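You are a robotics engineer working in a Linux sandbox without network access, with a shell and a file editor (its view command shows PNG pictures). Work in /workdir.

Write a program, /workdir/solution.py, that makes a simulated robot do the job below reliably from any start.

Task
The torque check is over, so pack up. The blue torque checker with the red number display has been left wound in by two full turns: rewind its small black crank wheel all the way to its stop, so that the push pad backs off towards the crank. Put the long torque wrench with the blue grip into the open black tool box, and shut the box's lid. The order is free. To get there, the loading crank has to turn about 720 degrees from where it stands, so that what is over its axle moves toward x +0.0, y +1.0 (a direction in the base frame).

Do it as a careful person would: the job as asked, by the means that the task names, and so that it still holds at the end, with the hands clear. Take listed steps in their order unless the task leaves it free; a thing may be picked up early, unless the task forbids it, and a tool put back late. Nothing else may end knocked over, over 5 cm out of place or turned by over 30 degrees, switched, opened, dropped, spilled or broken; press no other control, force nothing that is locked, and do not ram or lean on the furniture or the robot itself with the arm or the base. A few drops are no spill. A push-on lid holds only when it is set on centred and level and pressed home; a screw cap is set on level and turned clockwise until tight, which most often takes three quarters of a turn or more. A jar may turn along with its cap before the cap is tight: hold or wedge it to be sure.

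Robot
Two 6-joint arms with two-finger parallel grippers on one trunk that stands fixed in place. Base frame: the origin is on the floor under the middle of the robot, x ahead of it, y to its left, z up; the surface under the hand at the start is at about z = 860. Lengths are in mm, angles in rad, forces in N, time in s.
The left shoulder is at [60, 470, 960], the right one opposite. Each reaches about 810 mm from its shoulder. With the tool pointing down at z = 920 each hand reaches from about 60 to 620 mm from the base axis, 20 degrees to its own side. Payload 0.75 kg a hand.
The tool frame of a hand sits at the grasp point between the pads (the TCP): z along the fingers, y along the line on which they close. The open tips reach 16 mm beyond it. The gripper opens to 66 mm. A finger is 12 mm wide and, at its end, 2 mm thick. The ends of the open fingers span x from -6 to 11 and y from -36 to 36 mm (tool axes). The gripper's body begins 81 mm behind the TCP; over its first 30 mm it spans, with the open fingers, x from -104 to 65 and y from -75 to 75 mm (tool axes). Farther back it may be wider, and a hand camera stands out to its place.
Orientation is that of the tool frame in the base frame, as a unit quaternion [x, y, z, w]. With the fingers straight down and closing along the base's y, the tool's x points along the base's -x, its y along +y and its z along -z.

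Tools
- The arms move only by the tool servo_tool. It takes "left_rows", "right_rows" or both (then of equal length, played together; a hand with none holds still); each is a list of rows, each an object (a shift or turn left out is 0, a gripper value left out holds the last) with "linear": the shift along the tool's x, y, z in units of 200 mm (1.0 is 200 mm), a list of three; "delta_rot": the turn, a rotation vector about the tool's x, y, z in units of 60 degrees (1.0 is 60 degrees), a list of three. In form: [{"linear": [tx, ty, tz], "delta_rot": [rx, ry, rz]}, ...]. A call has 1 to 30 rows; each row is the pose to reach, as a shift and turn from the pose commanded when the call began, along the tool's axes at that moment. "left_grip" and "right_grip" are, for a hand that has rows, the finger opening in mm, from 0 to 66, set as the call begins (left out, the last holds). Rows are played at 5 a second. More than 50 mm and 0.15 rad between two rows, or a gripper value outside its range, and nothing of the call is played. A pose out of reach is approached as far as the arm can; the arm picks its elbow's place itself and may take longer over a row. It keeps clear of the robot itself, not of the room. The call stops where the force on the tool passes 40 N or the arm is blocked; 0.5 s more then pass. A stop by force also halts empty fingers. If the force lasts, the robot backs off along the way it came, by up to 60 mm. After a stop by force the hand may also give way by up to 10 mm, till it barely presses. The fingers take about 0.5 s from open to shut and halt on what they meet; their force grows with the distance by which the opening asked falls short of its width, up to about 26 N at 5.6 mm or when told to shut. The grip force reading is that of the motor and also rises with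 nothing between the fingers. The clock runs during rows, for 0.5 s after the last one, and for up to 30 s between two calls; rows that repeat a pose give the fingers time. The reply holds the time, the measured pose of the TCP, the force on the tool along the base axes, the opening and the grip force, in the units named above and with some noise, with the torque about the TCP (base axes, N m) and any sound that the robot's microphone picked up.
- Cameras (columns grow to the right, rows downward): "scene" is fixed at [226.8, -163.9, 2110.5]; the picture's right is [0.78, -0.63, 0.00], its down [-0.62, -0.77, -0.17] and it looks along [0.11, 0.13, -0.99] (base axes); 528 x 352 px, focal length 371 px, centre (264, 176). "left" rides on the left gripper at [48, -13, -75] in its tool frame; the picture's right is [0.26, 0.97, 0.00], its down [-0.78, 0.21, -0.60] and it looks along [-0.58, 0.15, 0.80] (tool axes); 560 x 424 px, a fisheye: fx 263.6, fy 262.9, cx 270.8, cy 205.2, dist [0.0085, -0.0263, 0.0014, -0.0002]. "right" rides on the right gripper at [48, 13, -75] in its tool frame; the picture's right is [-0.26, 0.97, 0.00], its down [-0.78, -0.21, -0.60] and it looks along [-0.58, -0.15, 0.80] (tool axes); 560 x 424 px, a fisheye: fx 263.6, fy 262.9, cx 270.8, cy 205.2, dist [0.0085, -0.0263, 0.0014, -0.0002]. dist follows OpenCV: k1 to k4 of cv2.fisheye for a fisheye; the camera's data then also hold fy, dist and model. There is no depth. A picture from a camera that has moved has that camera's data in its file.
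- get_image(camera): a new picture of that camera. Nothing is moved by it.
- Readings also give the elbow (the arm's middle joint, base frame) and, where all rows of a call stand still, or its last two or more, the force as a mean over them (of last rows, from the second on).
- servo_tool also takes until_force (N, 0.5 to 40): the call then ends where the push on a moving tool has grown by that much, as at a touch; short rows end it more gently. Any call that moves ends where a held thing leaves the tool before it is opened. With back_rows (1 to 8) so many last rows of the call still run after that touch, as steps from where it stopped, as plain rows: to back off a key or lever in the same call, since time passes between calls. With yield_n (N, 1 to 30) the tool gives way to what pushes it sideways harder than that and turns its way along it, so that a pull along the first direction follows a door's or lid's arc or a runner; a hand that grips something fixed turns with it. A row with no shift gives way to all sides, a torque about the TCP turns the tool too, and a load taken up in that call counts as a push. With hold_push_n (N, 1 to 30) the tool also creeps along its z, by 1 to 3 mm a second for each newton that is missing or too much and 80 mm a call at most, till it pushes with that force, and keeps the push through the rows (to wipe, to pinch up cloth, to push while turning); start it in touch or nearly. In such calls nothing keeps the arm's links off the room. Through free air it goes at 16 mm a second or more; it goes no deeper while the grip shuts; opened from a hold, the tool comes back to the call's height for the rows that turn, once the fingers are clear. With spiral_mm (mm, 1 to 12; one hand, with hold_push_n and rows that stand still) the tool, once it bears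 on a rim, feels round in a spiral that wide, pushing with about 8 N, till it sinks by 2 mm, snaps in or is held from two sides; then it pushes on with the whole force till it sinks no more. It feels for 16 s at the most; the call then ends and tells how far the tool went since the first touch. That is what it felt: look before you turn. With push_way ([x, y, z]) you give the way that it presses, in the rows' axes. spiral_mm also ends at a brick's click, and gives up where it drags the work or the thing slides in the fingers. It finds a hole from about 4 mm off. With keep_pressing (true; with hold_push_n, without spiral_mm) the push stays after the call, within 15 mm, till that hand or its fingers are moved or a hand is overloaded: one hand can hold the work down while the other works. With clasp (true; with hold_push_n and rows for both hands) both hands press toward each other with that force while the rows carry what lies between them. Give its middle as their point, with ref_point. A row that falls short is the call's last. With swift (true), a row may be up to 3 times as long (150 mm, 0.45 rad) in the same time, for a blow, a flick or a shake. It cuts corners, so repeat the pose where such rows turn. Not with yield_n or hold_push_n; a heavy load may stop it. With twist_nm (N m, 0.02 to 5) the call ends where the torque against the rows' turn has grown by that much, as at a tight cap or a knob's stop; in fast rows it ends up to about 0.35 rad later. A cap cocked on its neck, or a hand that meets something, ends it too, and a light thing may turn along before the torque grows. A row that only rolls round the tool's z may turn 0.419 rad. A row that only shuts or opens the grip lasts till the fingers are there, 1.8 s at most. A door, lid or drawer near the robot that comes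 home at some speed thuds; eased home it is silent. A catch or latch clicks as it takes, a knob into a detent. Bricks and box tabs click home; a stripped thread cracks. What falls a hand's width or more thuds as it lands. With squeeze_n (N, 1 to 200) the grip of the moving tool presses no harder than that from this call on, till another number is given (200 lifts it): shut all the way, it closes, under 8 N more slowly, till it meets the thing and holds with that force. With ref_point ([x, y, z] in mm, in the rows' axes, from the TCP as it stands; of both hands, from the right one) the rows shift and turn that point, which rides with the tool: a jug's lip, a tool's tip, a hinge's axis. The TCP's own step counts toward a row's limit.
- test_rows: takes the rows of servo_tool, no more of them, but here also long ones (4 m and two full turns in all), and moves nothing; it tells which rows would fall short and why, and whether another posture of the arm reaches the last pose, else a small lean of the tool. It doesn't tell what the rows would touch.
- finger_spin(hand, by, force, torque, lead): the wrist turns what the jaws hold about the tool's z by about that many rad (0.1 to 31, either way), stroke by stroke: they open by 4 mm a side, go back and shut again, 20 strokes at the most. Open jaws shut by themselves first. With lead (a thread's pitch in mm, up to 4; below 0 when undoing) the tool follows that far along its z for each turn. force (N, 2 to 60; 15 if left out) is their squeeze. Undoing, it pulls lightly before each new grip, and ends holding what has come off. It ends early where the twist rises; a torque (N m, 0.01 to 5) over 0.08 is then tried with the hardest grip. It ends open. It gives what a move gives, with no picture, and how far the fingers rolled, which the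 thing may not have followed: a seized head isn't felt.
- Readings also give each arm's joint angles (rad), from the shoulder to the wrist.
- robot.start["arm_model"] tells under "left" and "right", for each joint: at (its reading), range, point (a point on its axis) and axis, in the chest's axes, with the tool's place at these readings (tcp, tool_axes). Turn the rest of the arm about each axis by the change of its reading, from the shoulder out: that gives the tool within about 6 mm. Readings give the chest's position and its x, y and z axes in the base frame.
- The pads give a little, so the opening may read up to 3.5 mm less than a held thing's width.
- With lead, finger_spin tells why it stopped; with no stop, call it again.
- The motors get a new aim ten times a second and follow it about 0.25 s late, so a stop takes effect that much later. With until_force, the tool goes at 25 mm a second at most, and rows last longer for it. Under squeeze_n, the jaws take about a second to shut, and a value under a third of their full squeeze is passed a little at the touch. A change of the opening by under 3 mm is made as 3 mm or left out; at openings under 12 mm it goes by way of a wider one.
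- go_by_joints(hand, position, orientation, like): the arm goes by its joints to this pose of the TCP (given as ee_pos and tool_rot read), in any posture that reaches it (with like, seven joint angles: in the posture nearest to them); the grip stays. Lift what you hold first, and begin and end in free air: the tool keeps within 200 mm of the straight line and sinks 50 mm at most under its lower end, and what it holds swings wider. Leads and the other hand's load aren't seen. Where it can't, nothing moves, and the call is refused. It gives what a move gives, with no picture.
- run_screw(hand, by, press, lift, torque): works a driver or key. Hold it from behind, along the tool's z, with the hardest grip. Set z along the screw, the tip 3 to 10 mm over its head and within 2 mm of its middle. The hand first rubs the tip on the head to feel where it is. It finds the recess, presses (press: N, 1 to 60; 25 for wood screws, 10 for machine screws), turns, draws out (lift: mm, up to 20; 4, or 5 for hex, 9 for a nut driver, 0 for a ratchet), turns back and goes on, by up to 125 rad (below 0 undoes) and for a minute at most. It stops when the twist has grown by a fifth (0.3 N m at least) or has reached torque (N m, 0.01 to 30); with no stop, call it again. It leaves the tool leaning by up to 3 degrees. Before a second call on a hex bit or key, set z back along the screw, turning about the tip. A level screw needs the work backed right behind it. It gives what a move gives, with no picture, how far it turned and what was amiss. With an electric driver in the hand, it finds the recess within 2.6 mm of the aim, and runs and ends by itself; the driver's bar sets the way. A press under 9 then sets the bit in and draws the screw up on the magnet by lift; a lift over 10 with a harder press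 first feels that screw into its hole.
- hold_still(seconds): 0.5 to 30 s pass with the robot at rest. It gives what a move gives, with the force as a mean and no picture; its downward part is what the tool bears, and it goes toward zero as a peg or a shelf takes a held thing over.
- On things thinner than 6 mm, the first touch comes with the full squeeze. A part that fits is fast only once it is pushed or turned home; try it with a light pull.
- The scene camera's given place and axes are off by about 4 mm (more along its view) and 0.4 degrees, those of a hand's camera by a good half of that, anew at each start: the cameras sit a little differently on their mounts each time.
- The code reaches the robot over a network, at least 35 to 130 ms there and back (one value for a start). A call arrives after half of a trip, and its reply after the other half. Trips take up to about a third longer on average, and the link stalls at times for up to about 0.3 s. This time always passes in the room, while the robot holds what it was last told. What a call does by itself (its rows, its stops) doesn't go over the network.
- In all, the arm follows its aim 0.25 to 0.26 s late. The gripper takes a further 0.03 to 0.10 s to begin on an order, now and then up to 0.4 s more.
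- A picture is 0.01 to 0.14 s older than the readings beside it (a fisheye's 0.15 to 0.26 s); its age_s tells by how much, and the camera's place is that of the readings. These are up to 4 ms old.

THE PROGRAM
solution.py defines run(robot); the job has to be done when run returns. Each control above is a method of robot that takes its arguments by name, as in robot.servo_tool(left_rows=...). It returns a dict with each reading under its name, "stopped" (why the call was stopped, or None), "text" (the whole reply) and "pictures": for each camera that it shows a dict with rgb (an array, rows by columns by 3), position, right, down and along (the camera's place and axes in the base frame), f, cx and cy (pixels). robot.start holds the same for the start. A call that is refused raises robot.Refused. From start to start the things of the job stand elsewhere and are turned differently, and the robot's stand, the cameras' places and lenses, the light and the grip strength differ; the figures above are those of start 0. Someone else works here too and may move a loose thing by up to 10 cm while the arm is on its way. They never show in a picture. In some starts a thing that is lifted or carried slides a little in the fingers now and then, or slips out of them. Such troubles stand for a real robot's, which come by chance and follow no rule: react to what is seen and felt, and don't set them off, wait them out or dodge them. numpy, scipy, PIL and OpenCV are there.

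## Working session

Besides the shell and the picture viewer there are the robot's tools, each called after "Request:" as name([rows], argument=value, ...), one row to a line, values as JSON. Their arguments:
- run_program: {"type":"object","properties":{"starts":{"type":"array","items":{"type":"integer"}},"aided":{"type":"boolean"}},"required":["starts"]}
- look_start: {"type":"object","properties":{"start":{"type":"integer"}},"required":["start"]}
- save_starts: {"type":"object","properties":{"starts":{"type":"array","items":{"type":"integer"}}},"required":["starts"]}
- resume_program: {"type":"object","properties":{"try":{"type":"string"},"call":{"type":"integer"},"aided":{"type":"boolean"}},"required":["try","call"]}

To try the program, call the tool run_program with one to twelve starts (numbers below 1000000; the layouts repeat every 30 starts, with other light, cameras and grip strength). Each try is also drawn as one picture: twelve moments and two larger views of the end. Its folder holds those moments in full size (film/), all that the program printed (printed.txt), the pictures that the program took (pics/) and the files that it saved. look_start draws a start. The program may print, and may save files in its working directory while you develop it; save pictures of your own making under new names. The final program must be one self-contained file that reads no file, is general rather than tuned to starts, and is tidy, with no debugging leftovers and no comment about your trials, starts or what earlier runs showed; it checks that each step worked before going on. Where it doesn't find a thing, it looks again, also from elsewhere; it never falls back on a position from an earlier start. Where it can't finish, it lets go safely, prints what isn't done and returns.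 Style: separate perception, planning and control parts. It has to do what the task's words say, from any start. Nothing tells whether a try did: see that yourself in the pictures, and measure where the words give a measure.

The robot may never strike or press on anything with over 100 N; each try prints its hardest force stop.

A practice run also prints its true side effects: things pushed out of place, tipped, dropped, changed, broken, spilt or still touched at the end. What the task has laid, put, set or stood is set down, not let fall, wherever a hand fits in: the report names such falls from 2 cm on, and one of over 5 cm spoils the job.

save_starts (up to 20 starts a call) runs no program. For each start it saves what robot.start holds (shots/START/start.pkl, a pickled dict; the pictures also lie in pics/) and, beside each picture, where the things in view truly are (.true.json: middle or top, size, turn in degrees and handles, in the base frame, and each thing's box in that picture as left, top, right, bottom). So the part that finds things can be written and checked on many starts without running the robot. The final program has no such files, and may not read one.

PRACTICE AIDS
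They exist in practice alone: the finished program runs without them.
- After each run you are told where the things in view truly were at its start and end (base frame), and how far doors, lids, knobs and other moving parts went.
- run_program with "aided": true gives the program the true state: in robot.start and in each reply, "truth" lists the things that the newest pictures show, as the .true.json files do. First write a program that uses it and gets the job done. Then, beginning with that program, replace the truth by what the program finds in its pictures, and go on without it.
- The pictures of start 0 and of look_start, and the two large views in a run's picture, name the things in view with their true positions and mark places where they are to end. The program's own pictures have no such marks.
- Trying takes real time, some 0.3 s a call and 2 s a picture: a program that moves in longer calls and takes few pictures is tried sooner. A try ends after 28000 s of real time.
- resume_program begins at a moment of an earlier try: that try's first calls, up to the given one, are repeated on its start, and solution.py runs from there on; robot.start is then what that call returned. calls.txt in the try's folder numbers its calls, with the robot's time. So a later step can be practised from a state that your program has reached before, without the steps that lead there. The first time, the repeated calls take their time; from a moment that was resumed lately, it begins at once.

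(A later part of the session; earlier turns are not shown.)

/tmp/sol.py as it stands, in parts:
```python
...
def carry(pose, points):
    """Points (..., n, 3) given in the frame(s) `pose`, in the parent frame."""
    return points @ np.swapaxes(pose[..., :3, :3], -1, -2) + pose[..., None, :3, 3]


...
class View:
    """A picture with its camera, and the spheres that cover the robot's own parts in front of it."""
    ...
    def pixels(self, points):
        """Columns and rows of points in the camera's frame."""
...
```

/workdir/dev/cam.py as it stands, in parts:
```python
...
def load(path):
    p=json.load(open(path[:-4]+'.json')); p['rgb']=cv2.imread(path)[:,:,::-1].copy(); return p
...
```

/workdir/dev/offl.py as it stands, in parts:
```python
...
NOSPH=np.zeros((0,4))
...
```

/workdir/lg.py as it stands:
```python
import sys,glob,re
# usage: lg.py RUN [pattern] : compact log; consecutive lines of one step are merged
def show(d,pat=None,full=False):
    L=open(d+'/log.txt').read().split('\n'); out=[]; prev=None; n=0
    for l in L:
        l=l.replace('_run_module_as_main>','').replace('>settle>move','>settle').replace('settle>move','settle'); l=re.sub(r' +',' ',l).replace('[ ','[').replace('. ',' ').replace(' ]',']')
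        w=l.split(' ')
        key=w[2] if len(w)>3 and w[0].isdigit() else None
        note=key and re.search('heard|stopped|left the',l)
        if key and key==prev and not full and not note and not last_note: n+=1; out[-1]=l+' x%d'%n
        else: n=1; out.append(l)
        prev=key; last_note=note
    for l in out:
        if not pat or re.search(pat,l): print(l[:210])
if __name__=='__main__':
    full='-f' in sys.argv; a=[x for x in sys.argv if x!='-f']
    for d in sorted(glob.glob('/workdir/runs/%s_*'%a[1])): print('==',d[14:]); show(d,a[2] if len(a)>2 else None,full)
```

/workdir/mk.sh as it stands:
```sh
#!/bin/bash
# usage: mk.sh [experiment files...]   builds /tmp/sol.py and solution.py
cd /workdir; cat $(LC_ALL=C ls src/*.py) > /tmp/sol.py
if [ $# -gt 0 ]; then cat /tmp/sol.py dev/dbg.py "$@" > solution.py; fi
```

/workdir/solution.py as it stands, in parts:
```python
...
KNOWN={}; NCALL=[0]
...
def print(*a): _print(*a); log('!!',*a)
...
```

```bash
cd /workdir && python lg.py 060 -f | cut -c1-200
```

```text
== 060_start245
 # plan_pick -4 right z[-0.64 0.07 -0.76] x[0.8 0.1 -0.6]
[[-0 -1 0.3 459.6]
 [-0.8 0.2 0.6 117.8]
 [-0.6 -0.2 -0.7 905.1]
 [0 0 0 1]] [[-0 -1 0.3 463.2]
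 [-0.8 0.2 0.6 124.3]
 [-0.6 -0.2 -0.7 911.4]
 [0 0 0 1]]
152 r set_down>touch_down 9 [458 115.6 876.2] o15.4 F [-1 -2 -1] e0.50 W[463, 117, 878] -104/8 p1 B[464, 134] -103 L105.0 stopped in row 9 (right hand): the force on the tool passed its limit at 40 N 
154 r set_down>touch_down 5 [457.4 115.1 876.3] o15.4 F [5 6 2] e0.51 W[463, 116, 878] -104/8 p1 B[464, 134] -103 L105.0 stopped in row 4 (right hand): the force on the tool passed its limit at 40 N (
155 r set_down>touch_down 4 [458 115.5 876.1] o15.4 F [3 4 0] e0.52 W[463, 117, 878] -104/8 p1 B[464, 134] -103 L105.0 stopped in row 4 (right hand): the force on the tool passed its limit at 40 N (th
156 r set_down>touch_down 4 [458.7 115.4 876] o15.4 F [3 4 1] e0.53 W[464, 117, 878] -104/9 p1 B[464, 134] -103 L105.0 stopped in row 4 (right hand): the force on the tool passed its limit at 40 N (th
158 r set_down>touch_down 4 [458.7 116.8 877.5] o15.4 F [16 21 -10] e0.53 W[464, 118, 880] -104/9 p2 B[464, 134] -103 L105.0
159 r set_down>touch_down 2 [459.5 116.7 876] o15.4 F [2 2 -1] e0.53 W[465, 118, 878] -104/9 p1 B[464, 134] -103 L105.0 stopped in row 2 (right hand): the force on the tool passed its limit at 40 N (t
160 r set_down>touch_down 3 [459.2 117.1 875.8] o15.4 F [22 31 -5] e0.54 W[465, 118, 878] -104/9 p1 B[464, 134] -103 L105.0
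162 r set_down>touch_down 3 [460.1 118.2 875.7] o15.4 F [10 16 3] e0.56 W[466, 119, 878] -104/9 p1 B[464, 134] -103 L105.0
162 r set_down>touch_down 1 [460 118 875.8] o15.4 F [-20 -27 -3] e0.55 W[466, 119, 878] -104/8 p1 B[464, 134] -103 L105.0
164 r set_down>touch_down 1 [460.8 119.2 875.8] o15.4 F [11 16 6] e0.56 W[467, 120, 878] -105/8 p1 B[464, 134] -103 L105.0
164 r set_down>touch_down 1 [461 119.6 875.8] o15.4 F [11 14 9] e0.56 W[467, 120, 878] -105/8 p1 B[464, 134] -103 L105.0
166 r set_down>touch_down>relax 3 [460.6 119.6 875.8] o15.4 F [-11 -15 -8] e0.56 W[467, 120, 878] -105/8 p1 B[464, 134] -103 L105.0
167 r set_down>grip 4 [461.8 119.4 877.8] o30.4 F [-7 -9 -7] e0.55 W[469, 120, 877] -104/0 p0 B[464, 134] -103 L105.0
179 r back_out 52 [460.1 115.4 1110.2] o30.4 F [-4 -2 -10] e0.71 W[469, 120, 877] -104/0 p0 B[464, 134] -103 L105.0
189 r withdraw>travel>travel 44 [296.5 -475.1 1158.6] o30.4 F [12 1 9] e1.41 W[469, 120, 877] -104/0 p0 B[464, 134] -103 L105.0
```

```bash
cd /workdir && ./mk.sh dev/none.py && python dev/t_lint.py
```

```text
unused: ['_', '__init__', 'run']
unused local solids {'values'}
unused local solids {'values'}
```

Request:
run_program(starts=[305,306,308,309,315,318,314,300], aided=true)

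```text
start 305: the program ran to its end; ended at 490 s after 228 calls; force stops 0; side effects: none; picture: runs/061_start305/film.png
truly, at the start (base frame, mm): loading crank middle [558.0, 420.0, 919.0], turned to 720.0 degrees (shut 0.0, open 1080.0); torque wrench middle [514.0, -233.0, 873.0], turned -168.0 degrees; tool box middle [464.0, 134.0, 921.0], turned -103.0 degrees; tool box lid middle [634.0, 94.0, 1077.0], turned to 105.0 degrees (shut 0.0, open 105.0); tool battery middle [600.0, -341.0, 892.0], turned -90.0 degrees; red rag middle [503.0, -701.0, 861.0], its own corners [[374.0, -638.0, 861.0], [436.0, -825.0, 862.0], [625.0, -763.0, 861.0], [563.0, -576.0, 861.0]], 100% lying open; torque checker push pad middle [674.0, 420.0, 919.0], slid to -0.0 (shut 0.0, open 26.0)
truly, at the end (base frame, mm): loading crank middle [558.0, 420.0, 919.0], turned to -0.0 degrees (shut 0.0, open 1080.0); tool box middle [464.0, 134.0, 922.0], turned -103.0 degrees; tool box lid middle [463.0, 134.0, 1027.0], turned to -0.0 degrees (shut 0.0, open 105.0); torque checker screw nut middle [618.0, 420.0, 919.0], slid to -0.0 (shut -1.0, open 37.0); torque checker push pad middle [650.0, 420.0, 919.0], slid to -0.0 (shut 0.0, open 26.0); tool battery middle [600.0, -341.0, 892.0], turned -90.0 degrees; red rag middle [503.0, -701.0, 861.0], its own corners [[374.0, -638.0, 861.0], [436.0, -825.0, 862.0], [625.0, -763.0, 861.0], [563.0, -576.0, 861.0]], 100% lying open
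truly, parts that move: loading crank turns from 0 (shut) to 1080 (open) degrees: 720 at the start, -0 to 720 on the way, -0 at the end; tool box lid turns from 0 (shut) to 105 (open) degrees: 105 at the start, -0 to 105 on the way, -0 at the end; torque checker push pad slides from 0 (shut) to 26 (open) mm: -0 at the start, -0 to -0 on the way, -0 at the end; thirty millimetre black bolt drawer slides from 0 (shut) to 126 (open) mm: 0 at the start, 0 to 0 on the way, 0 at the end; twelve millimetre black bolt drawer slides from 0 (shut) to 126 (open) mm: 0 at the start, 0 to 0 on the way, 0 at the end; twelve millimetre brass bolt drawer slides from 0 (shut) to 126 (open) mm: 0 at the start, 0 to 0 on the way, 0 at the end; thirty millimetre stainless bolt drawer slides from 0 (shut) to 126 (open) mm: 0 at the start, 0 to 0 on the way, 0 at the end; battery charger power switch turns from 0 (shut) to 90 (open) degrees: 0 at the start, 0 to 0 on the way, 0 at the end
All done.

start 306: the program ran to its end; ended at 462 s after 225 calls; force stops 0; side effects: none; picture: runs/061_start306/film.png
truly, at the start (base frame, mm): loading crank middle [508.0, 420.0, 919.0], turned to 720.0 degrees (shut 0.0, open 1080.0); torque wrench middle [480.0, -184.0, 873.0], turned -176.0 degrees; tool box middle [404.0, 151.0, 921.0], turned -101.0 degrees; tool box lid middle [575.0, 118.0, 1077.0], turned to 105.0 degrees (shut 0.0, open 105.0); torque checker push pad middle [624.0, 420.0, 919.0], slid to -0.0 (shut 0.0, open 26.0); red rag middle [453.0, -701.0, 861.0], its own corners [[324.0, -638.0, 861.0], [386.0, -825.0, 862.0], [575.0, -763.0, 861.0], [513.0, -576.0, 861.0]], 100% lying open; tool battery middle [550.0, -281.0, 892.0], turned -90.0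 degrees
truly, at the end (base frame, mm): loading crank middle [508.0, 420.0, 919.0], turned to 0.0 degrees (shut 0.0, open 1080.0); tool box middle [402.0, 151.0, 922.0], turned -101.0 degrees; tool box lid middle [401.0, 151.0, 1027.0], turned to -0.0 degrees (shut 0.0, open 105.0); torque checker screw nut middle [569.0, 420.0, 919.0], slid to 0.0 (shut -1.0, open 37.0); torque checker push pad middle [600.0, 420.0, 919.0], slid to -0.0 (shut 0.0, open 26.0); red rag middle [453.0, -701.0, 861.0], its own corners [[324.0, -638.0, 861.0], [386.0, -825.0, 862.0], [575.0, -763.0, 861.0], [513.0, -576.0, 861.0]], 100% lying open; tool battery middle [550.0, -281.0, 892.0], turned -90.0 degrees
truly, parts that move: loading crank turns from 0 (shut) to 1080 (open) degrees: 720 at the start, -0 to 720 on the way, 0 at the end; tool box lid turns from 0 (shut) to 105 (open) degrees: 105 at the start, -0 to 105 on the way, -0 at the end; torque checker push pad slides from 0 (shut) to 26 (open) mm: -0 at the start, -0 to -0 on the way, -0 at the end; thirty millimetre black bolt drawer slides from 0 (shut) to 126 (open) mm: 0 at the start, 0 to 0 on the way, 0 at the end; twelve millimetre black bolt drawer slides from 0 (shut) to 126 (open) mm: 0 at the start, 0 to 0 on the way, 0 at the end; twelve millimetre brass bolt drawer slides from 0 (shut) to 126 (open) mm: 0 at the start, 0 to 0 on the way, 0 at the end; thirty millimetre stainless bolt drawer slides from 0 (shut) to 126 (open) mm: 0 at the start, 0 to 0 on the way, 0 at the end; battery charger power switch turns from 0 (shut) to 90 (open) degrees: 0 at the start, 0 to 0 on the way, 0 at the end
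Trouble: the wrench is not where it was
All done.

start 308: the program ran to its end; ended at 525 s after 241 calls; force stops 0; side effects: none; picture: runs/061_start308/film.png
truly, at the start (base frame, mm): loading crank middle [558.0, 420.0, 919.0], turned to 720.0 degrees (shut 0.0, open 1080.0); torque wrench middle [536.0, -183.0, 873.0], turned 173.0 degrees; tool box middle [424.0, 110.0, 921.0], turned -88.0 degrees; tool box lid middle [598.0, 115.0, 1077.0], turned to 105.0 degrees (shut 0.0, open 105.0); red rag middle [503.0, -701.0, 861.0], its own corners [[374.0, -638.0, 861.0], [436.0, -825.0, 862.0], [625.0, -763.0, 861.0], [563.0, -576.0, 861.0]], 100% lying open; tool battery middle [600.0, -301.0, 892.0], turned -90.0 degrees; torque checker push pad middle [674.0, 420.0, 919.0], slid to -0.0 (shut 0.0, open 26.0)
truly, at the end (base frame, mm): loading crank middle [558.0, 420.0, 919.0], turned to -0.0 degrees (shut 0.0, open 1080.0); tool box middle [424.0, 110.0, 922.0], turned -88.0 degrees; tool box lid middle [423.0, 110.0, 1027.0], turned to -0.0 degrees (shut 0.0, open 105.0); torque checker screw nut middle [618.0, 420.0, 919.0], slid to -0.0 (shut -1.0, open 37.0); torque checker push pad middle [650.0, 420.0, 919.0], slid to -0.0 (shut 0.0, open 26.0); red rag middle [503.0, -701.0, 861.0], its own corners [[374.0, -638.0, 861.0], [436.0, -825.0, 862.0], [625.0, -763.0, 861.0], [563.0, -576.0, 861.0]], 100% lying open; tool battery middle [600.0, -301.0, 892.0], turned -90.0 degrees
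truly, parts that move: loading crank turns from 0 (shut) to 1080 (open) degrees: 720 at the start, -0 to 720 on the way, -0 at the end; tool box lid turns from 0 (shut) to 105 (open) degrees: 105 at the start, -0 to 105 on the way, -0 at the end; torque checker push pad slides from 0 (shut) to 26 (open) mm: -0 at the start, -0 to -0 on the way, -0 at the end; thirty millimetre black bolt drawer slides from 0 (shut) to 126 (open) mm: 0 at the start, 0 to 0 on the way, 0 at the end; twelve millimetre black bolt drawer slides from 0 (shut) to 126 (open) mm: 0 at the start, 0 to 0 on the way, 0 at the end; twelve millimetre brass bolt drawer slides from 0 (shut) to 126 (open) mm: 0 at the start, 0 to 0 on the way, 0 at the end; thirty millimetre stainless bolt drawer slides from 0 (shut) to 126 (open) mm: 0 at the start, 0 to 0 on the way, 0 at the end; battery charger power switch turns from 0 (shut) to 90 (open) degrees: 0 at the start, 0 to 0 on the way, 0 at the end
All done.

start 309: the program ran to its end; ended at 488 s after 251 calls; force stops 0; side effects: none; picture: runs/061_start309/film.png
truly, at the start (base frame, mm): loading crank middle [458.0, 420.0, 919.0], turned to 720.0 degrees (shut 0.0, open 1080.0); torque wrench middle [441.0, -108.0, 873.0], turned 177.0 degrees; tool box middle [383.0, 160.0, 921.0], turned 82.0 degrees; tool box lid middle [210.0, 183.0, 1077.0], turned to 105.0 degrees (shut 0.0, open 105.0); torque checker push pad middle [574.0, 420.0, 919.0], slid to -0.0 (shut 0.0, open 26.0); red rag middle [403.0, -701.0, 861.0], its own corners [[274.0, -638.0, 861.0], [336.0, -825.0, 862.0], [525.0, -763.0, 861.0], [463.0, -576.0, 861.0]], 100% lying open; tool battery middle [500.0, -238.0, 892.0], turned -90.0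 degrees
truly, at the end (base frame, mm): loading crank middle [458.0, 420.0, 919.0], turned to -0.0 degrees (shut 0.0, open 1080.0); tool box middle [383.0, 160.0, 922.0], turned 82.0 degrees; tool box lid middle [384.0, 160.0, 1027.0], turned to -0.0 degrees (shut 0.0, open 105.0); torque checker screw nut middle [518.0, 420.0, 919.0], slid to -0.0 (shut -1.0, open 37.0); torque checker push pad middle [550.0, 420.0, 919.0], slid to -0.0 (shut 0.0, open 26.0); red rag middle [403.0, -701.0, 861.0], its own corners [[274.0, -638.0, 861.0], [336.0, -825.0, 862.0], [525.0, -763.0, 861.0], [463.0, -576.0, 861.0]], 100% lying open; tool battery middle [500.0, -238.0, 892.0], turned -90.0 degrees
truly, parts that move: loading crank turns from 0 (shut) to 1080 (open) degrees: 720 at the start, -0 to 720 on the way, -0 at the end; tool box lid turns from 0 (shut) to 105 (open) degrees: 105 at the start, -0 to 105 on the way, -0 at the end; torque checker push pad slides from 0 (shut) to 26 (open) mm: -0 at the start, -0 to -0 on the way, -0 at the end; battery charger power switch turns from 0 (shut) to 90 (open) degrees: 0 at the start, 0 to 0 on the way, 0 at the end; twelve millimetre black bolt drawer slides from 0 (shut) to 126 (open) mm: 0 at the start, 0 to 0 on the way, 0 at the end; twelve millimetre brass bolt drawer slides from 0 (shut) to 126 (open) mm: 0 at the start, 0 to 0 on the way, 0 at the end; thirty millimetre black bolt drawer slides from 0 (shut) to 126 (open) mm: 0 at the start, 0 to 0 on the way, 0 at the end; thirty millimetre stainless bolt drawer slides from 0 (shut) to 126 (open) mm: 0 at the start, 0 to 0 on the way, 0 at the end
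All done.

start 315: the program ran to its end; ended at 498 s after 253 calls; force stops 0; side effects: none; picture: runs/061_start315/film.png
truly, at the start (base frame, mm): loading crank middle [508.0, 470.0, 919.0], turned to 720.0 degrees (shut 0.0, open 1080.0); torque wrench middle [515.0, -184.0, 873.0], turned -13.0 degrees; tool box middle [431.0, 106.0, 921.0], turned -98.0 degrees; tool box lid middle [604.0, 82.0, 1077.0], turned to 105.0 degrees (shut 0.0, open 105.0); red rag middle [453.0, -651.0, 861.0], its own corners [[324.0, -588.0, 861.0], [386.0, -775.0, 862.0], [575.0, -713.0, 861.0], [513.0, -526.0, 861.0]], 100% lying open; tool battery middle [550.0, -299.0, 892.0], turned -90.0 degrees; torque checker push pad middle [624.0, 470.0, 919.0], slid to -0.0 (shut 0.0, open 26.0)
truly, at the end (base frame, mm): loading crank middle [508.0, 470.0, 919.0], turned to 0.0 degrees (shut 0.0, open 1080.0); tool box middle [431.0, 106.0, 922.0], turned -98.0 degrees; tool box lid middle [430.0, 106.0, 1027.0], turned to -0.0 degrees (shut 0.0, open 105.0); torque checker screw nut middle [569.0, 470.0, 919.0], slid to 0.0 (shut -1.0, open 37.0); torque checker push pad middle [600.0, 470.0, 919.0], slid to -0.0 (shut 0.0, open 26.0); red rag middle [453.0, -651.0, 861.0], its own corners [[324.0, -588.0, 861.0], [386.0, -775.0, 862.0], [575.0, -713.0, 861.0], [513.0, -526.0, 861.0]], 100% lying open; tool battery middle [549.0, -303.0, 892.0], turned -94.0 degrees
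truly, parts that move: loading crank turns from 0 (shut) to 1080 (open) degrees: 720 at the start, -0 to 720 on the way, 0 at the end; tool box lid turns from 0 (shut) to 105 (open) degrees: 105 at the start, -0 to 105 on the way, -0 at the end; torque checker push pad slides from 0 (shut) to 26 (open) mm: -0 at the start, -0 to -0 on the way, -0 at the end; thirty millimetre black bolt drawer slides from 0 (shut) to 126 (open) mm: 0 at the start, 0 to 0 on the way, 0 at the end; twelve millimetre black bolt drawer slides from 0 (shut) to 126 (open) mm: 0 at the start, 0 to 0 on the way, 0 at the end; twelve millimetre brass bolt drawer slides from 0 (shut) to 126 (open) mm: 0 at the start, 0 to 0 on the way, 0 at the end; thirty millimetre stainless bolt drawer slides from 0 (shut) to 126 (open) mm: 0 at the start, 0 to 0 on the way, 0 at the end; thirty-five millimetre black bolt drawer slides from 0 (shut) to 126 (open) mm: 0 at the start, 0 to 0 on the way, 0 at the end
All done.

start 318: the program ran to its end; ended at 478 s after 235 calls; force stops 0; side effects: none; picture: runs/061_start318/film.png
truly, at the start (base frame, mm): loading crank middle [508.0, 220.0, 919.0], turned to 720.0 degrees (shut 0.0, open 1080.0); torque wrench middle [498.0, -350.0, 873.0], turned -171.0 degrees; tool box middle [431.0, -70.0, 921.0], turned 58.0 degrees; tool box lid middle [282.0, 21.0, 1077.0], turned to 105.0 degrees (shut 0.0, open 105.0); tool battery middle [550.0, -474.0, 892.0], turned -90.0 degrees
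truly, at the end (base frame, mm): loading crank middle [508.0, 220.0, 919.0], turned to -0.0 degrees (shut 0.0, open 1080.0); tool box middle [431.0, -70.0, 922.0], turned 58.0 degrees; tool box lid middle [432.0, -71.0, 1027.0], turned to -0.0 degrees (shut 0.0, open 105.0); tool battery middle [550.0, -474.0, 892.0], turned -90.0 degrees; torque checker screw nut middle [568.0, 220.0, 919.0], slid to -0.0 (shut -1.0, open 37.0)
truly, parts that move: loading crank turns from 0 (shut) to 1080 (open) degrees: 720 at the start, -0 to 720 on the way, -0 at the end; tool box lid turns from 0 (shut) to 105 (open) degrees: 105 at the start, -0 to 105 on the way, -0 at the end; battery charger power switch turns from 0 (shut) to 90 (open) degrees: 0 at the start, 0 to 0 on the way, 0 at the end; thirty millimetre black bolt drawer slides from 0 (shut) to 126 (open) mm: 0 at the start, 0 to 0 on the way, 0 at the end; twelve millimetre black bolt drawer slides from 0 (shut) to 126 (open) mm: 0 at the start, 0 to 0 on the way, 0 at the end; twelve millimetre brass bolt drawer slides from 0 (shut) to 126 (open) mm: 0 at the start, 0 to 0 on the way, 0 at the end; thirty millimetre stainless bolt drawer slides from 0 (shut) to 126 (open) mm: 0 at the start, 0 to 0 on the way, 0 at the end; torque checker push pad slides from 0 (shut) to 26 (open) mm: -0 at the start, -0 to -0 on the way, -0 at the end
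All done.

start 314: the program ran to its end; ended at 481 s after 240 calls; force stops 0; side effects: none; picture: runs/061_start314/film.png
truly, at the start (base frame, mm): loading crank middle [508.0, 320.0, 919.0], turned to 720.0 degrees (shut 0.0, open 1080.0); torque wrench middle [461.0, -389.0, 873.0], turned 171.0 degrees; tool box middle [363.0, -80.0, 921.0], turned -90.0 degrees; tool box lid middle [538.0, -80.0, 1077.0], turned to 105.0 degrees (shut 0.0, open 105.0); tool battery middle [498.0, -500.0, 892.0], turned -90.0 degrees; torque checker push pad middle [624.0, 320.0, 919.0], slid to -0.0 (shut 0.0, open 26.0)
truly, at the end (base frame, mm): loading crank middle [508.0, 320.0, 919.0], turned to -0.0 degrees (shut 0.0, open 1080.0); torque wrench middle [360.0, -77.0, 877.0], turned -94.0 degrees; tool box middle [363.0, -80.0, 922.0], turned -90.0 degrees; tool box lid middle [362.0, -80.0, 1027.0], turned to -0.0 degrees (shut 0.0, open 105.0); tool battery middle [498.0, -500.0, 892.0], turned -90.0 degrees; torque checker screw nut middle [568.0, 320.0, 919.0], slid to -0.0 (shut -1.0, open 37.0); torque checker push pad middle [600.0, 320.0, 919.0], slid to -0.0 (shut 0.0, open 26.0)
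truly, parts that move: loading crank turns from 0 (shut) to 1080 (open) degrees: 720 at the start, -0 to 720 on the way, -0 at the end; tool box lid turns from 0 (shut) to 105 (open) degrees: 105 at the start, -0 to 105 on the way, -0 at the end; torque checker push pad slides from 0 (shut) to 26 (open) mm: -0 at the start, -0 to -0 on the way, -0 at the end; thirty millimetre black bolt drawer slides from 0 (shut) to 126 (open) mm: 0 at the start, 0 to 0 on the way, 0 at the end; twelve millimetre black bolt drawer slides from 0 (shut) to 126 (open) mm: 0 at the start, 0 to 0 on the way, 0 at the end; twelve millimetre brass bolt drawer slides from 0 (shut) to 126 (open) mm: 0 at the start, 0 to 0 on the way, 0 at the end; thirty millimetre stainless bolt drawer slides from 0 (shut) to 126 (open) mm: 0 at the start, 0 to 0 on the way, 0 at the end; thirty-five millimetre black bolt drawer slides from 0 (shut) to 126 (open) mm: 0 at the start, 0 to 0 on the way, 0 at the end
Trouble: the wrench is not where it was
All done.

start 300: the program ran to its end; ended at 416 s after 217 calls; force stops 0; side effects: none; picture: runs/061_start300/film.png
truly, at the start (base frame, mm): loading crank middle [458.0, 370.0, 919.0], turned to 720.0 degrees (shut 0.0, open 1080.0); torque wrench middle [414.0, -419.0, 873.0], turned 0.0 degrees; tool box middle [447.0, -216.0, 921.0], turned -18.0 degrees; tool box lid middle [502.0, -50.0, 1077.0], turned to 105.0 degrees (shut 0.0, open 105.0); tool battery middle [500.0, -559.0, 892.0], turned -90.0 degrees; torque checker push pad middle [574.0, 370.0, 919.0], slid to -0.0 (shut 0.0, open 26.0); red rag middle [403.0, -751.0, 861.0], its own corners [[274.0, -688.0, 861.0], [336.0, -875.0, 862.0], [525.0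, -813.0, 861.0], [463.0, -626.0, 861.0]], 100% lying open
truly, at the end (base frame, mm): loading crank middle [458.0, 370.0, 919.0], turned to -0.0 degrees (shut 0.0, open 1080.0); tool box middle [447.0, -216.0, 922.0], turned -18.0 degrees; tool box lid middle [447.0, -217.0, 1027.0], turned to -0.0 degrees (shut 0.0, open 105.0); torque checker screw nut middle [518.0, 370.0, 919.0], slid to -0.0 (shut -1.0, open 37.0); tool battery middle [500.0, -559.0, 892.0], turned -90.0 degrees; torque checker push pad middle [550.0, 370.0, 919.0], slid to -0.0 (shut 0.0, open 26.0); red rag middle [403.0, -751.0, 861.0], its own corners [[274.0, -688.0, 861.0], [336.0, -875.0, 862.0], [525.0, -813.0, 861.0], [463.0, -626.0, 861.0]], 100% lying open
truly, parts that move: loading crank turns from 0 (shut) to 1080 (open) degrees: 720 at the start, -0 to 720 on the way, -0 at the end; tool box lid turns from 0 (shut) to 105 (open) degrees: 105 at the start, -0 to 105 on the way, -0 at the end; torque checker push pad slides from 0 (shut) to 26 (open) mm: -0 at the start, -0 to -0 on the way, -0 at the end; thirty millimetre black bolt drawer slides from 0 (shut) to 126 (open) mm: 0 at the start, 0 to 0 on the way, 0 at the end; twelve millimetre black bolt drawer slides from 0 (shut) to 126 (open) mm: 0 at the start, 0 to 0 on the way, 0 at the end; thirty-five millimetre black bolt drawer slides from 0 (shut) to 126 (open) mm: 0 at the start, 0 to 0 on the way, 0 at the end; sixteen millimetre black bolt drawer slides from 0 (shut) to 126 (open) mm: 0 at the start, 0 to 0 on the way, 0 at the end; twelve millimetre brass bolt drawer slides from 0 (shut) to 126 (open) mm: 0 at the start, 0 to 0 on the way, 0 at the end
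All done.
```

```bash
cd /workdir && ls runs | tail -10 && python lg.py 061 | awk '/== 061_start315/{p=1} /== 061_start318/{p=0} p' | sed -n 1,32p | cut -c1-190
```

```text
059_start245
060_start245
061_start300
061_start305
061_start306
061_start308
061_start309
061_start314
061_start315
061_start318
== 061_start315
 # find_box [432.7 101.6 860] -97.9 lid 105 w151 q0.67 
 # find_checker [524.8 462.8 915] -0.2 w250 q0.64 
 # find_wrench [514.3 -187.5 873] -14.3 w82 q0.59 w0 q0.00 
 # plan_pick 2 right z[0.64 0.2 -0.74] x[-0.8 0.2 -0.6]
 # plan_sliding 12 ('right', array([-40 , -4.9, 3.8]), array([0 , 0.3, -1]), array([-86.7, -24.3, 0]))
12 r slide>approach>grip 4 [300.7 -469.6 1158.9] o49.9 F [-1 0 -2] e1.39 W[515, -184, 873] -13/0 p0 B[431, 106] -98 L105.0
15 r approach>travel>travel 15 [475.5 -183.2 984.4] o49.9 F [-14 -8 -3] e1.14 W[515, -184, 873] -13/0 p0 B[431, 106] -98 L105.0
 # find_box [432.7 101.6 860] -97.9 lid 105 w151 q0.67 w87 q0.17 w87 q0.37 
 # find_wrench [514.5 -187.6 873] -14.4 w72 q0.57 w0 q0.00 
22 r approach>settle 1 [473.3 -181.9 930] o49.9 F [2 2 -8] e1.28 W[515, -184, 873] -13/0 p0 B[431, 106] -98 L105.0 x3
 # find_box [432.6 101.5 860] -97.9 lid 105 w151 q0.67 w87 q0.17 w87 q0.37 
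 # find_wrench [514.1 -187.4 873] -14.5 w72 q0.55 w0 q0.00 
 # sight_lying_wrench [512.9 -193 873] -15.4 w64 q0.48 [-0.53 -5.69 0 0 0.23]
26 r approach>settle 1 [473.6 -188 923] o49.9 F [16 10 0] e1.31 W[515, -184, 873] -13/0 p0 B[431, 106] -98 L105.0
28 r slide>come_down>grip 4 [473.2 -188.6 922.1] o40.0 F [16 9 0] e1.32 W[515, -184, 873] -13/0 p0 B[431, 106] -98 L105.0
29 r slide>come_down>move 3 [475.2 -188.3 901.7] o40.0 F [1 0 6] e1.34 W[515, -184, 873] -13/0 p0 B[431, 106] -98 L105.0
33 r slide>come_down>touch_down 1 [473.7 -186.9 882] o40.2 F [2 0 16] e1.37 W[515, -184, 873] -13/0 p0 B[431, 106] -98 L105.0 x6
34 r come_down>touch_down>relax 1 [473.4 -188 882.1] o40.0 F [-7 -3 -4] e1.37 W[515, -184, 873] -13/0 p0 B[431, 106] -98 L105.0
36 r come_down>pinch>grip 4 [473.7 -188 882.6] o27.0 F [-4 -3 -3] e1.37 W[515, -184, 873] -13/0 p0 B[431, 106] -98 L105.0
38 r come_down>pinch>touch_down 1 [474.1 -188.2 879.9] o27.4 F [0 -1 19] e1.38 W[515, -184, 873] -13/0 p0 B[431, 106] -98 L105.0 x3
39 r pinch>touch_down>relax 1 [473.8 -188.3 879.7] o27.0 F [3 1 -1] e1.38 W[515, -184, 873] -13/0 p0 B[431, 106] -98 L105.0
41 r come_down>pinch>grip 4 [474.2 -186.9 880.7] o15.1 F [9 7 -1] e1.38 W[514, -187, 873] -12/0 p0 B[431, 106] -98 L105.0
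45 r slide>move 16 [387.5 -213.7 880.4] o15.1 F [16 8 -5] e1.77 W[428, -213, 873] -12/1 p0 B[431, 106] -98 L105.0 x2
47 r slide>leave>grip 4 [387.1 -213.3 881.7] o40.0 F [10 5 -6] e1.77 W[428, -213, 873] -12/0 p0 B[431, 106] -98 L105.0
48 r slide>leave>move 5 [387.9 -213.5 943.9] o40.0 F [2 0 -9] e1.68 W[428, -213, 873] -12/0 p0 B[431, 106] -98 L105.0
52 r withdraw>travel>travel 12 [300 -468.7 1163.3] o40.0 F [3 1 -7] e1.38 W[428, -213, 873] -12/0 p0 B[431, 106] -98 L105.0
 # find_box [432.6 101.6 860] -97.8 lid 105 w151 q0.67 w87 q0.17 w87 q0.37 
 # find_checker [524.8 462.7 915] -0.2 w250 q0.63 
 # find_wrench [428.6 -214.4 873] -10.9 w82 q0.52 w0 q0.00 
 # plan_pick 12 right z[0.64 0 -0.77] x[-0.8 0 -0.6]
 # plan_lifting [23.5 8.6 110]
```

```bash
cd /workdir && grep -n "def find_clutter" -A18 src/cd_finders.py; ls runs/061_start315/film runs/061_start315/pics | grep -v json | head -30 | tr '\n' ' '
```

```text
83:def find_clutter(view, known):
84-    """Blocks around the small grey things on the bench that are none of the known solids."""
85-    step, height = 6, 66
86-    xs, ys = np.arange(*BENCH_X, step), np.arange(*BENCH_Y, step)
87-    cells = lattice(xs, ys, [BENCH + height / 2])
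88-    grown = [(pose, half + 14) for pose, half in known]
89-    grey = view.look_up(grey_layer(view), cells) & ~crosses(view.pose[:3, 3], cells, grown, view.robot_spheres)
90-    grey = cv2.morphologyEx(np.uint8(grey).reshape(len(xs), len(ys)), cv2.MORPH_OPEN, np.ones((5, 5)))
91-    clutter = []
92-    for border in cv2.findContours(grey, cv2.RETR_EXTERNAL, cv2.CHAIN_APPROX_SIMPLE)[0]:
93-        middle, size, degrees = cv2.minAreaRect(np.float32(border[:, 0, ::-1] * step + (xs[0], ys[0])))
94-        if max(size) < 220:
95-            x, y = np.divide(size, 2)
96-            clutter += blocks(flat_pose(*middle, BENCH, rad(degrees)), (-x, x, -y, y, 0, height))
97-    return clutter
98-
99-
100-def free_slides(view, wrench, box):
101-    """The shifts by which the lying wrench can slide over bare wood.
runs/061_start315/film: 00_0s.png 01_28s.png 02_52s.png 03_79s.png 04_102s.png 05_148s.png 06_182s.png 07_233s.png 08_261s.png 09_367s.png 10_439s.png 11_498s.png  runs/061_start315/pics: 000_left.png 000_right.png 000_scene.png 001_scene.png 005_scene.png 010_scene.png 011_right.png 038_scene.png 042_scene.png 044_scene.png 045_right.png 103_right.png 105_right.png 109_scene.png 131_scene.png 
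```

```bash
cd /workdir && sed -n 100,126p src/cd_finders.py; cd dev && python - <<'E'
from offl import *
d='/workdir/runs/061_start315/pics/'
ims=[]
for n in ('001','042','109','131'):
    v=View(load(d+n+'_scene.png'),NOSPH)
    c,r=v.pixels(carry(np.linalg.inv(v.pose),np.array([[550,-285,880.]])))
    im=cv2.imread(d+n+'_scene.png'); M=np.array([[4,0,150-4*c[0]],[0,4,150-4*r[0]]])
    im=cv2.warpAffine(im,M,(300,300),flags=cv2.INTER_CUBIC); cv2.drawMarker(im,(150,150),(0,0,255),0,300); ims.append(im)
cv2.imwrite('/tmp/bat.png',np.hstack(ims))
E
```

```text
def free_slides(view, wrench, box):
    """The shifts by which the lying wrench can slide over bare wood.

    Its ends may jut out over the bench's front. Where the box hides the wood, it must not go farther back.
    """
    red, green, blue = np.moveaxis(cv2.blur(view.rgb, (2, 2)), -1, 0)
    wood = (blue < 0.8 * red) & (green > 0.45 * (red + blue))
    xs = np.arange(100, BENCH_X[1], 4)
    rows = view.look_up(wood, lattice(xs, np.arange(*BENCH_Y, 20), [BENCH])).reshape(len(xs), -1)
    front = xs[np.argmax(rows.mean(1) > 0.15)]
    size = np.array([Wrench.HALF_LENGTH, Wrench.RADIUS]) + 6
    footprint = lattice(np.linspace(-size[0], size[0], 30), np.linspace(-size[1], size[1], 4), [0])
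    distance, bearing = lattice((45, 90), rad(np.arange(0, 360, 30))).T
    shifts = distance[:, None] * (turn(Z, bearing) @ X)
    swept = footprint + np.multiply.outer(np.linspace(0.1, 1, 10), shifts)[:, :, None]
    places = carry(wrench.pose, swept)
    jutting = (places[..., 0] < front + 8) & (np.abs(footprint[:, 0]) > 120)
    shifts = shifts @ wrench.pose[:3, :3].T
    grown = [(pose, half + 6) for pose, half in box.solids()]
    hidden = crosses(view.pose[:3, 3], places.reshape(-1, 3), grown, np.empty((0, 4))).reshape(jutting.shape)
    hidden &= ~box.holds(places) & (shifts[:, :1] < 10)
    free = view.look_up(wood, places) | jutting | hidden | (np.abs(swept[..., :2]) < size + 3).all(-1)
    return shifts[(~free).sum((0, 2)) <= 3]


# ---- close looks with a hand's camera --------------------------------------------------
```

View /tmp/bat.png

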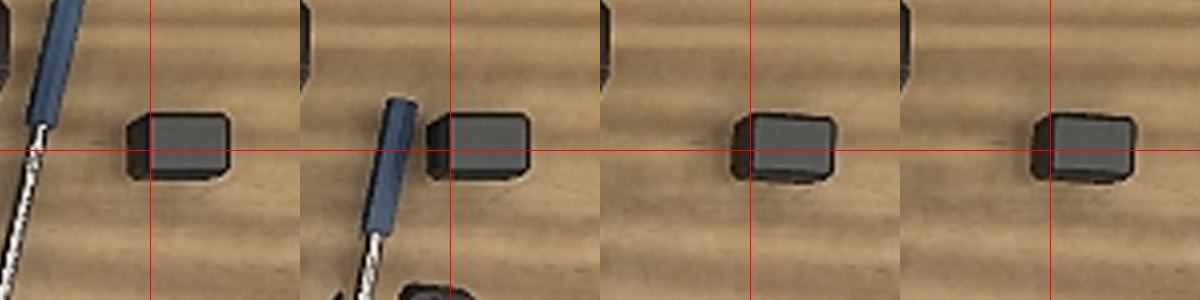

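```bash
cd /workdir && ./mk.sh && cp /tmp/sol.py solution.py && cp solution.py old/final_candidate.py && awk 'length>120' solution.py | wc -l && grep -c "_LOG\|KNOWN\|truth" solution.py; python -c "import solution; print('ok')"; md5sum solution.py
```

```text
0
0
ok
18ed855f7de518f7a251e926b079c1c7  solution.py
```

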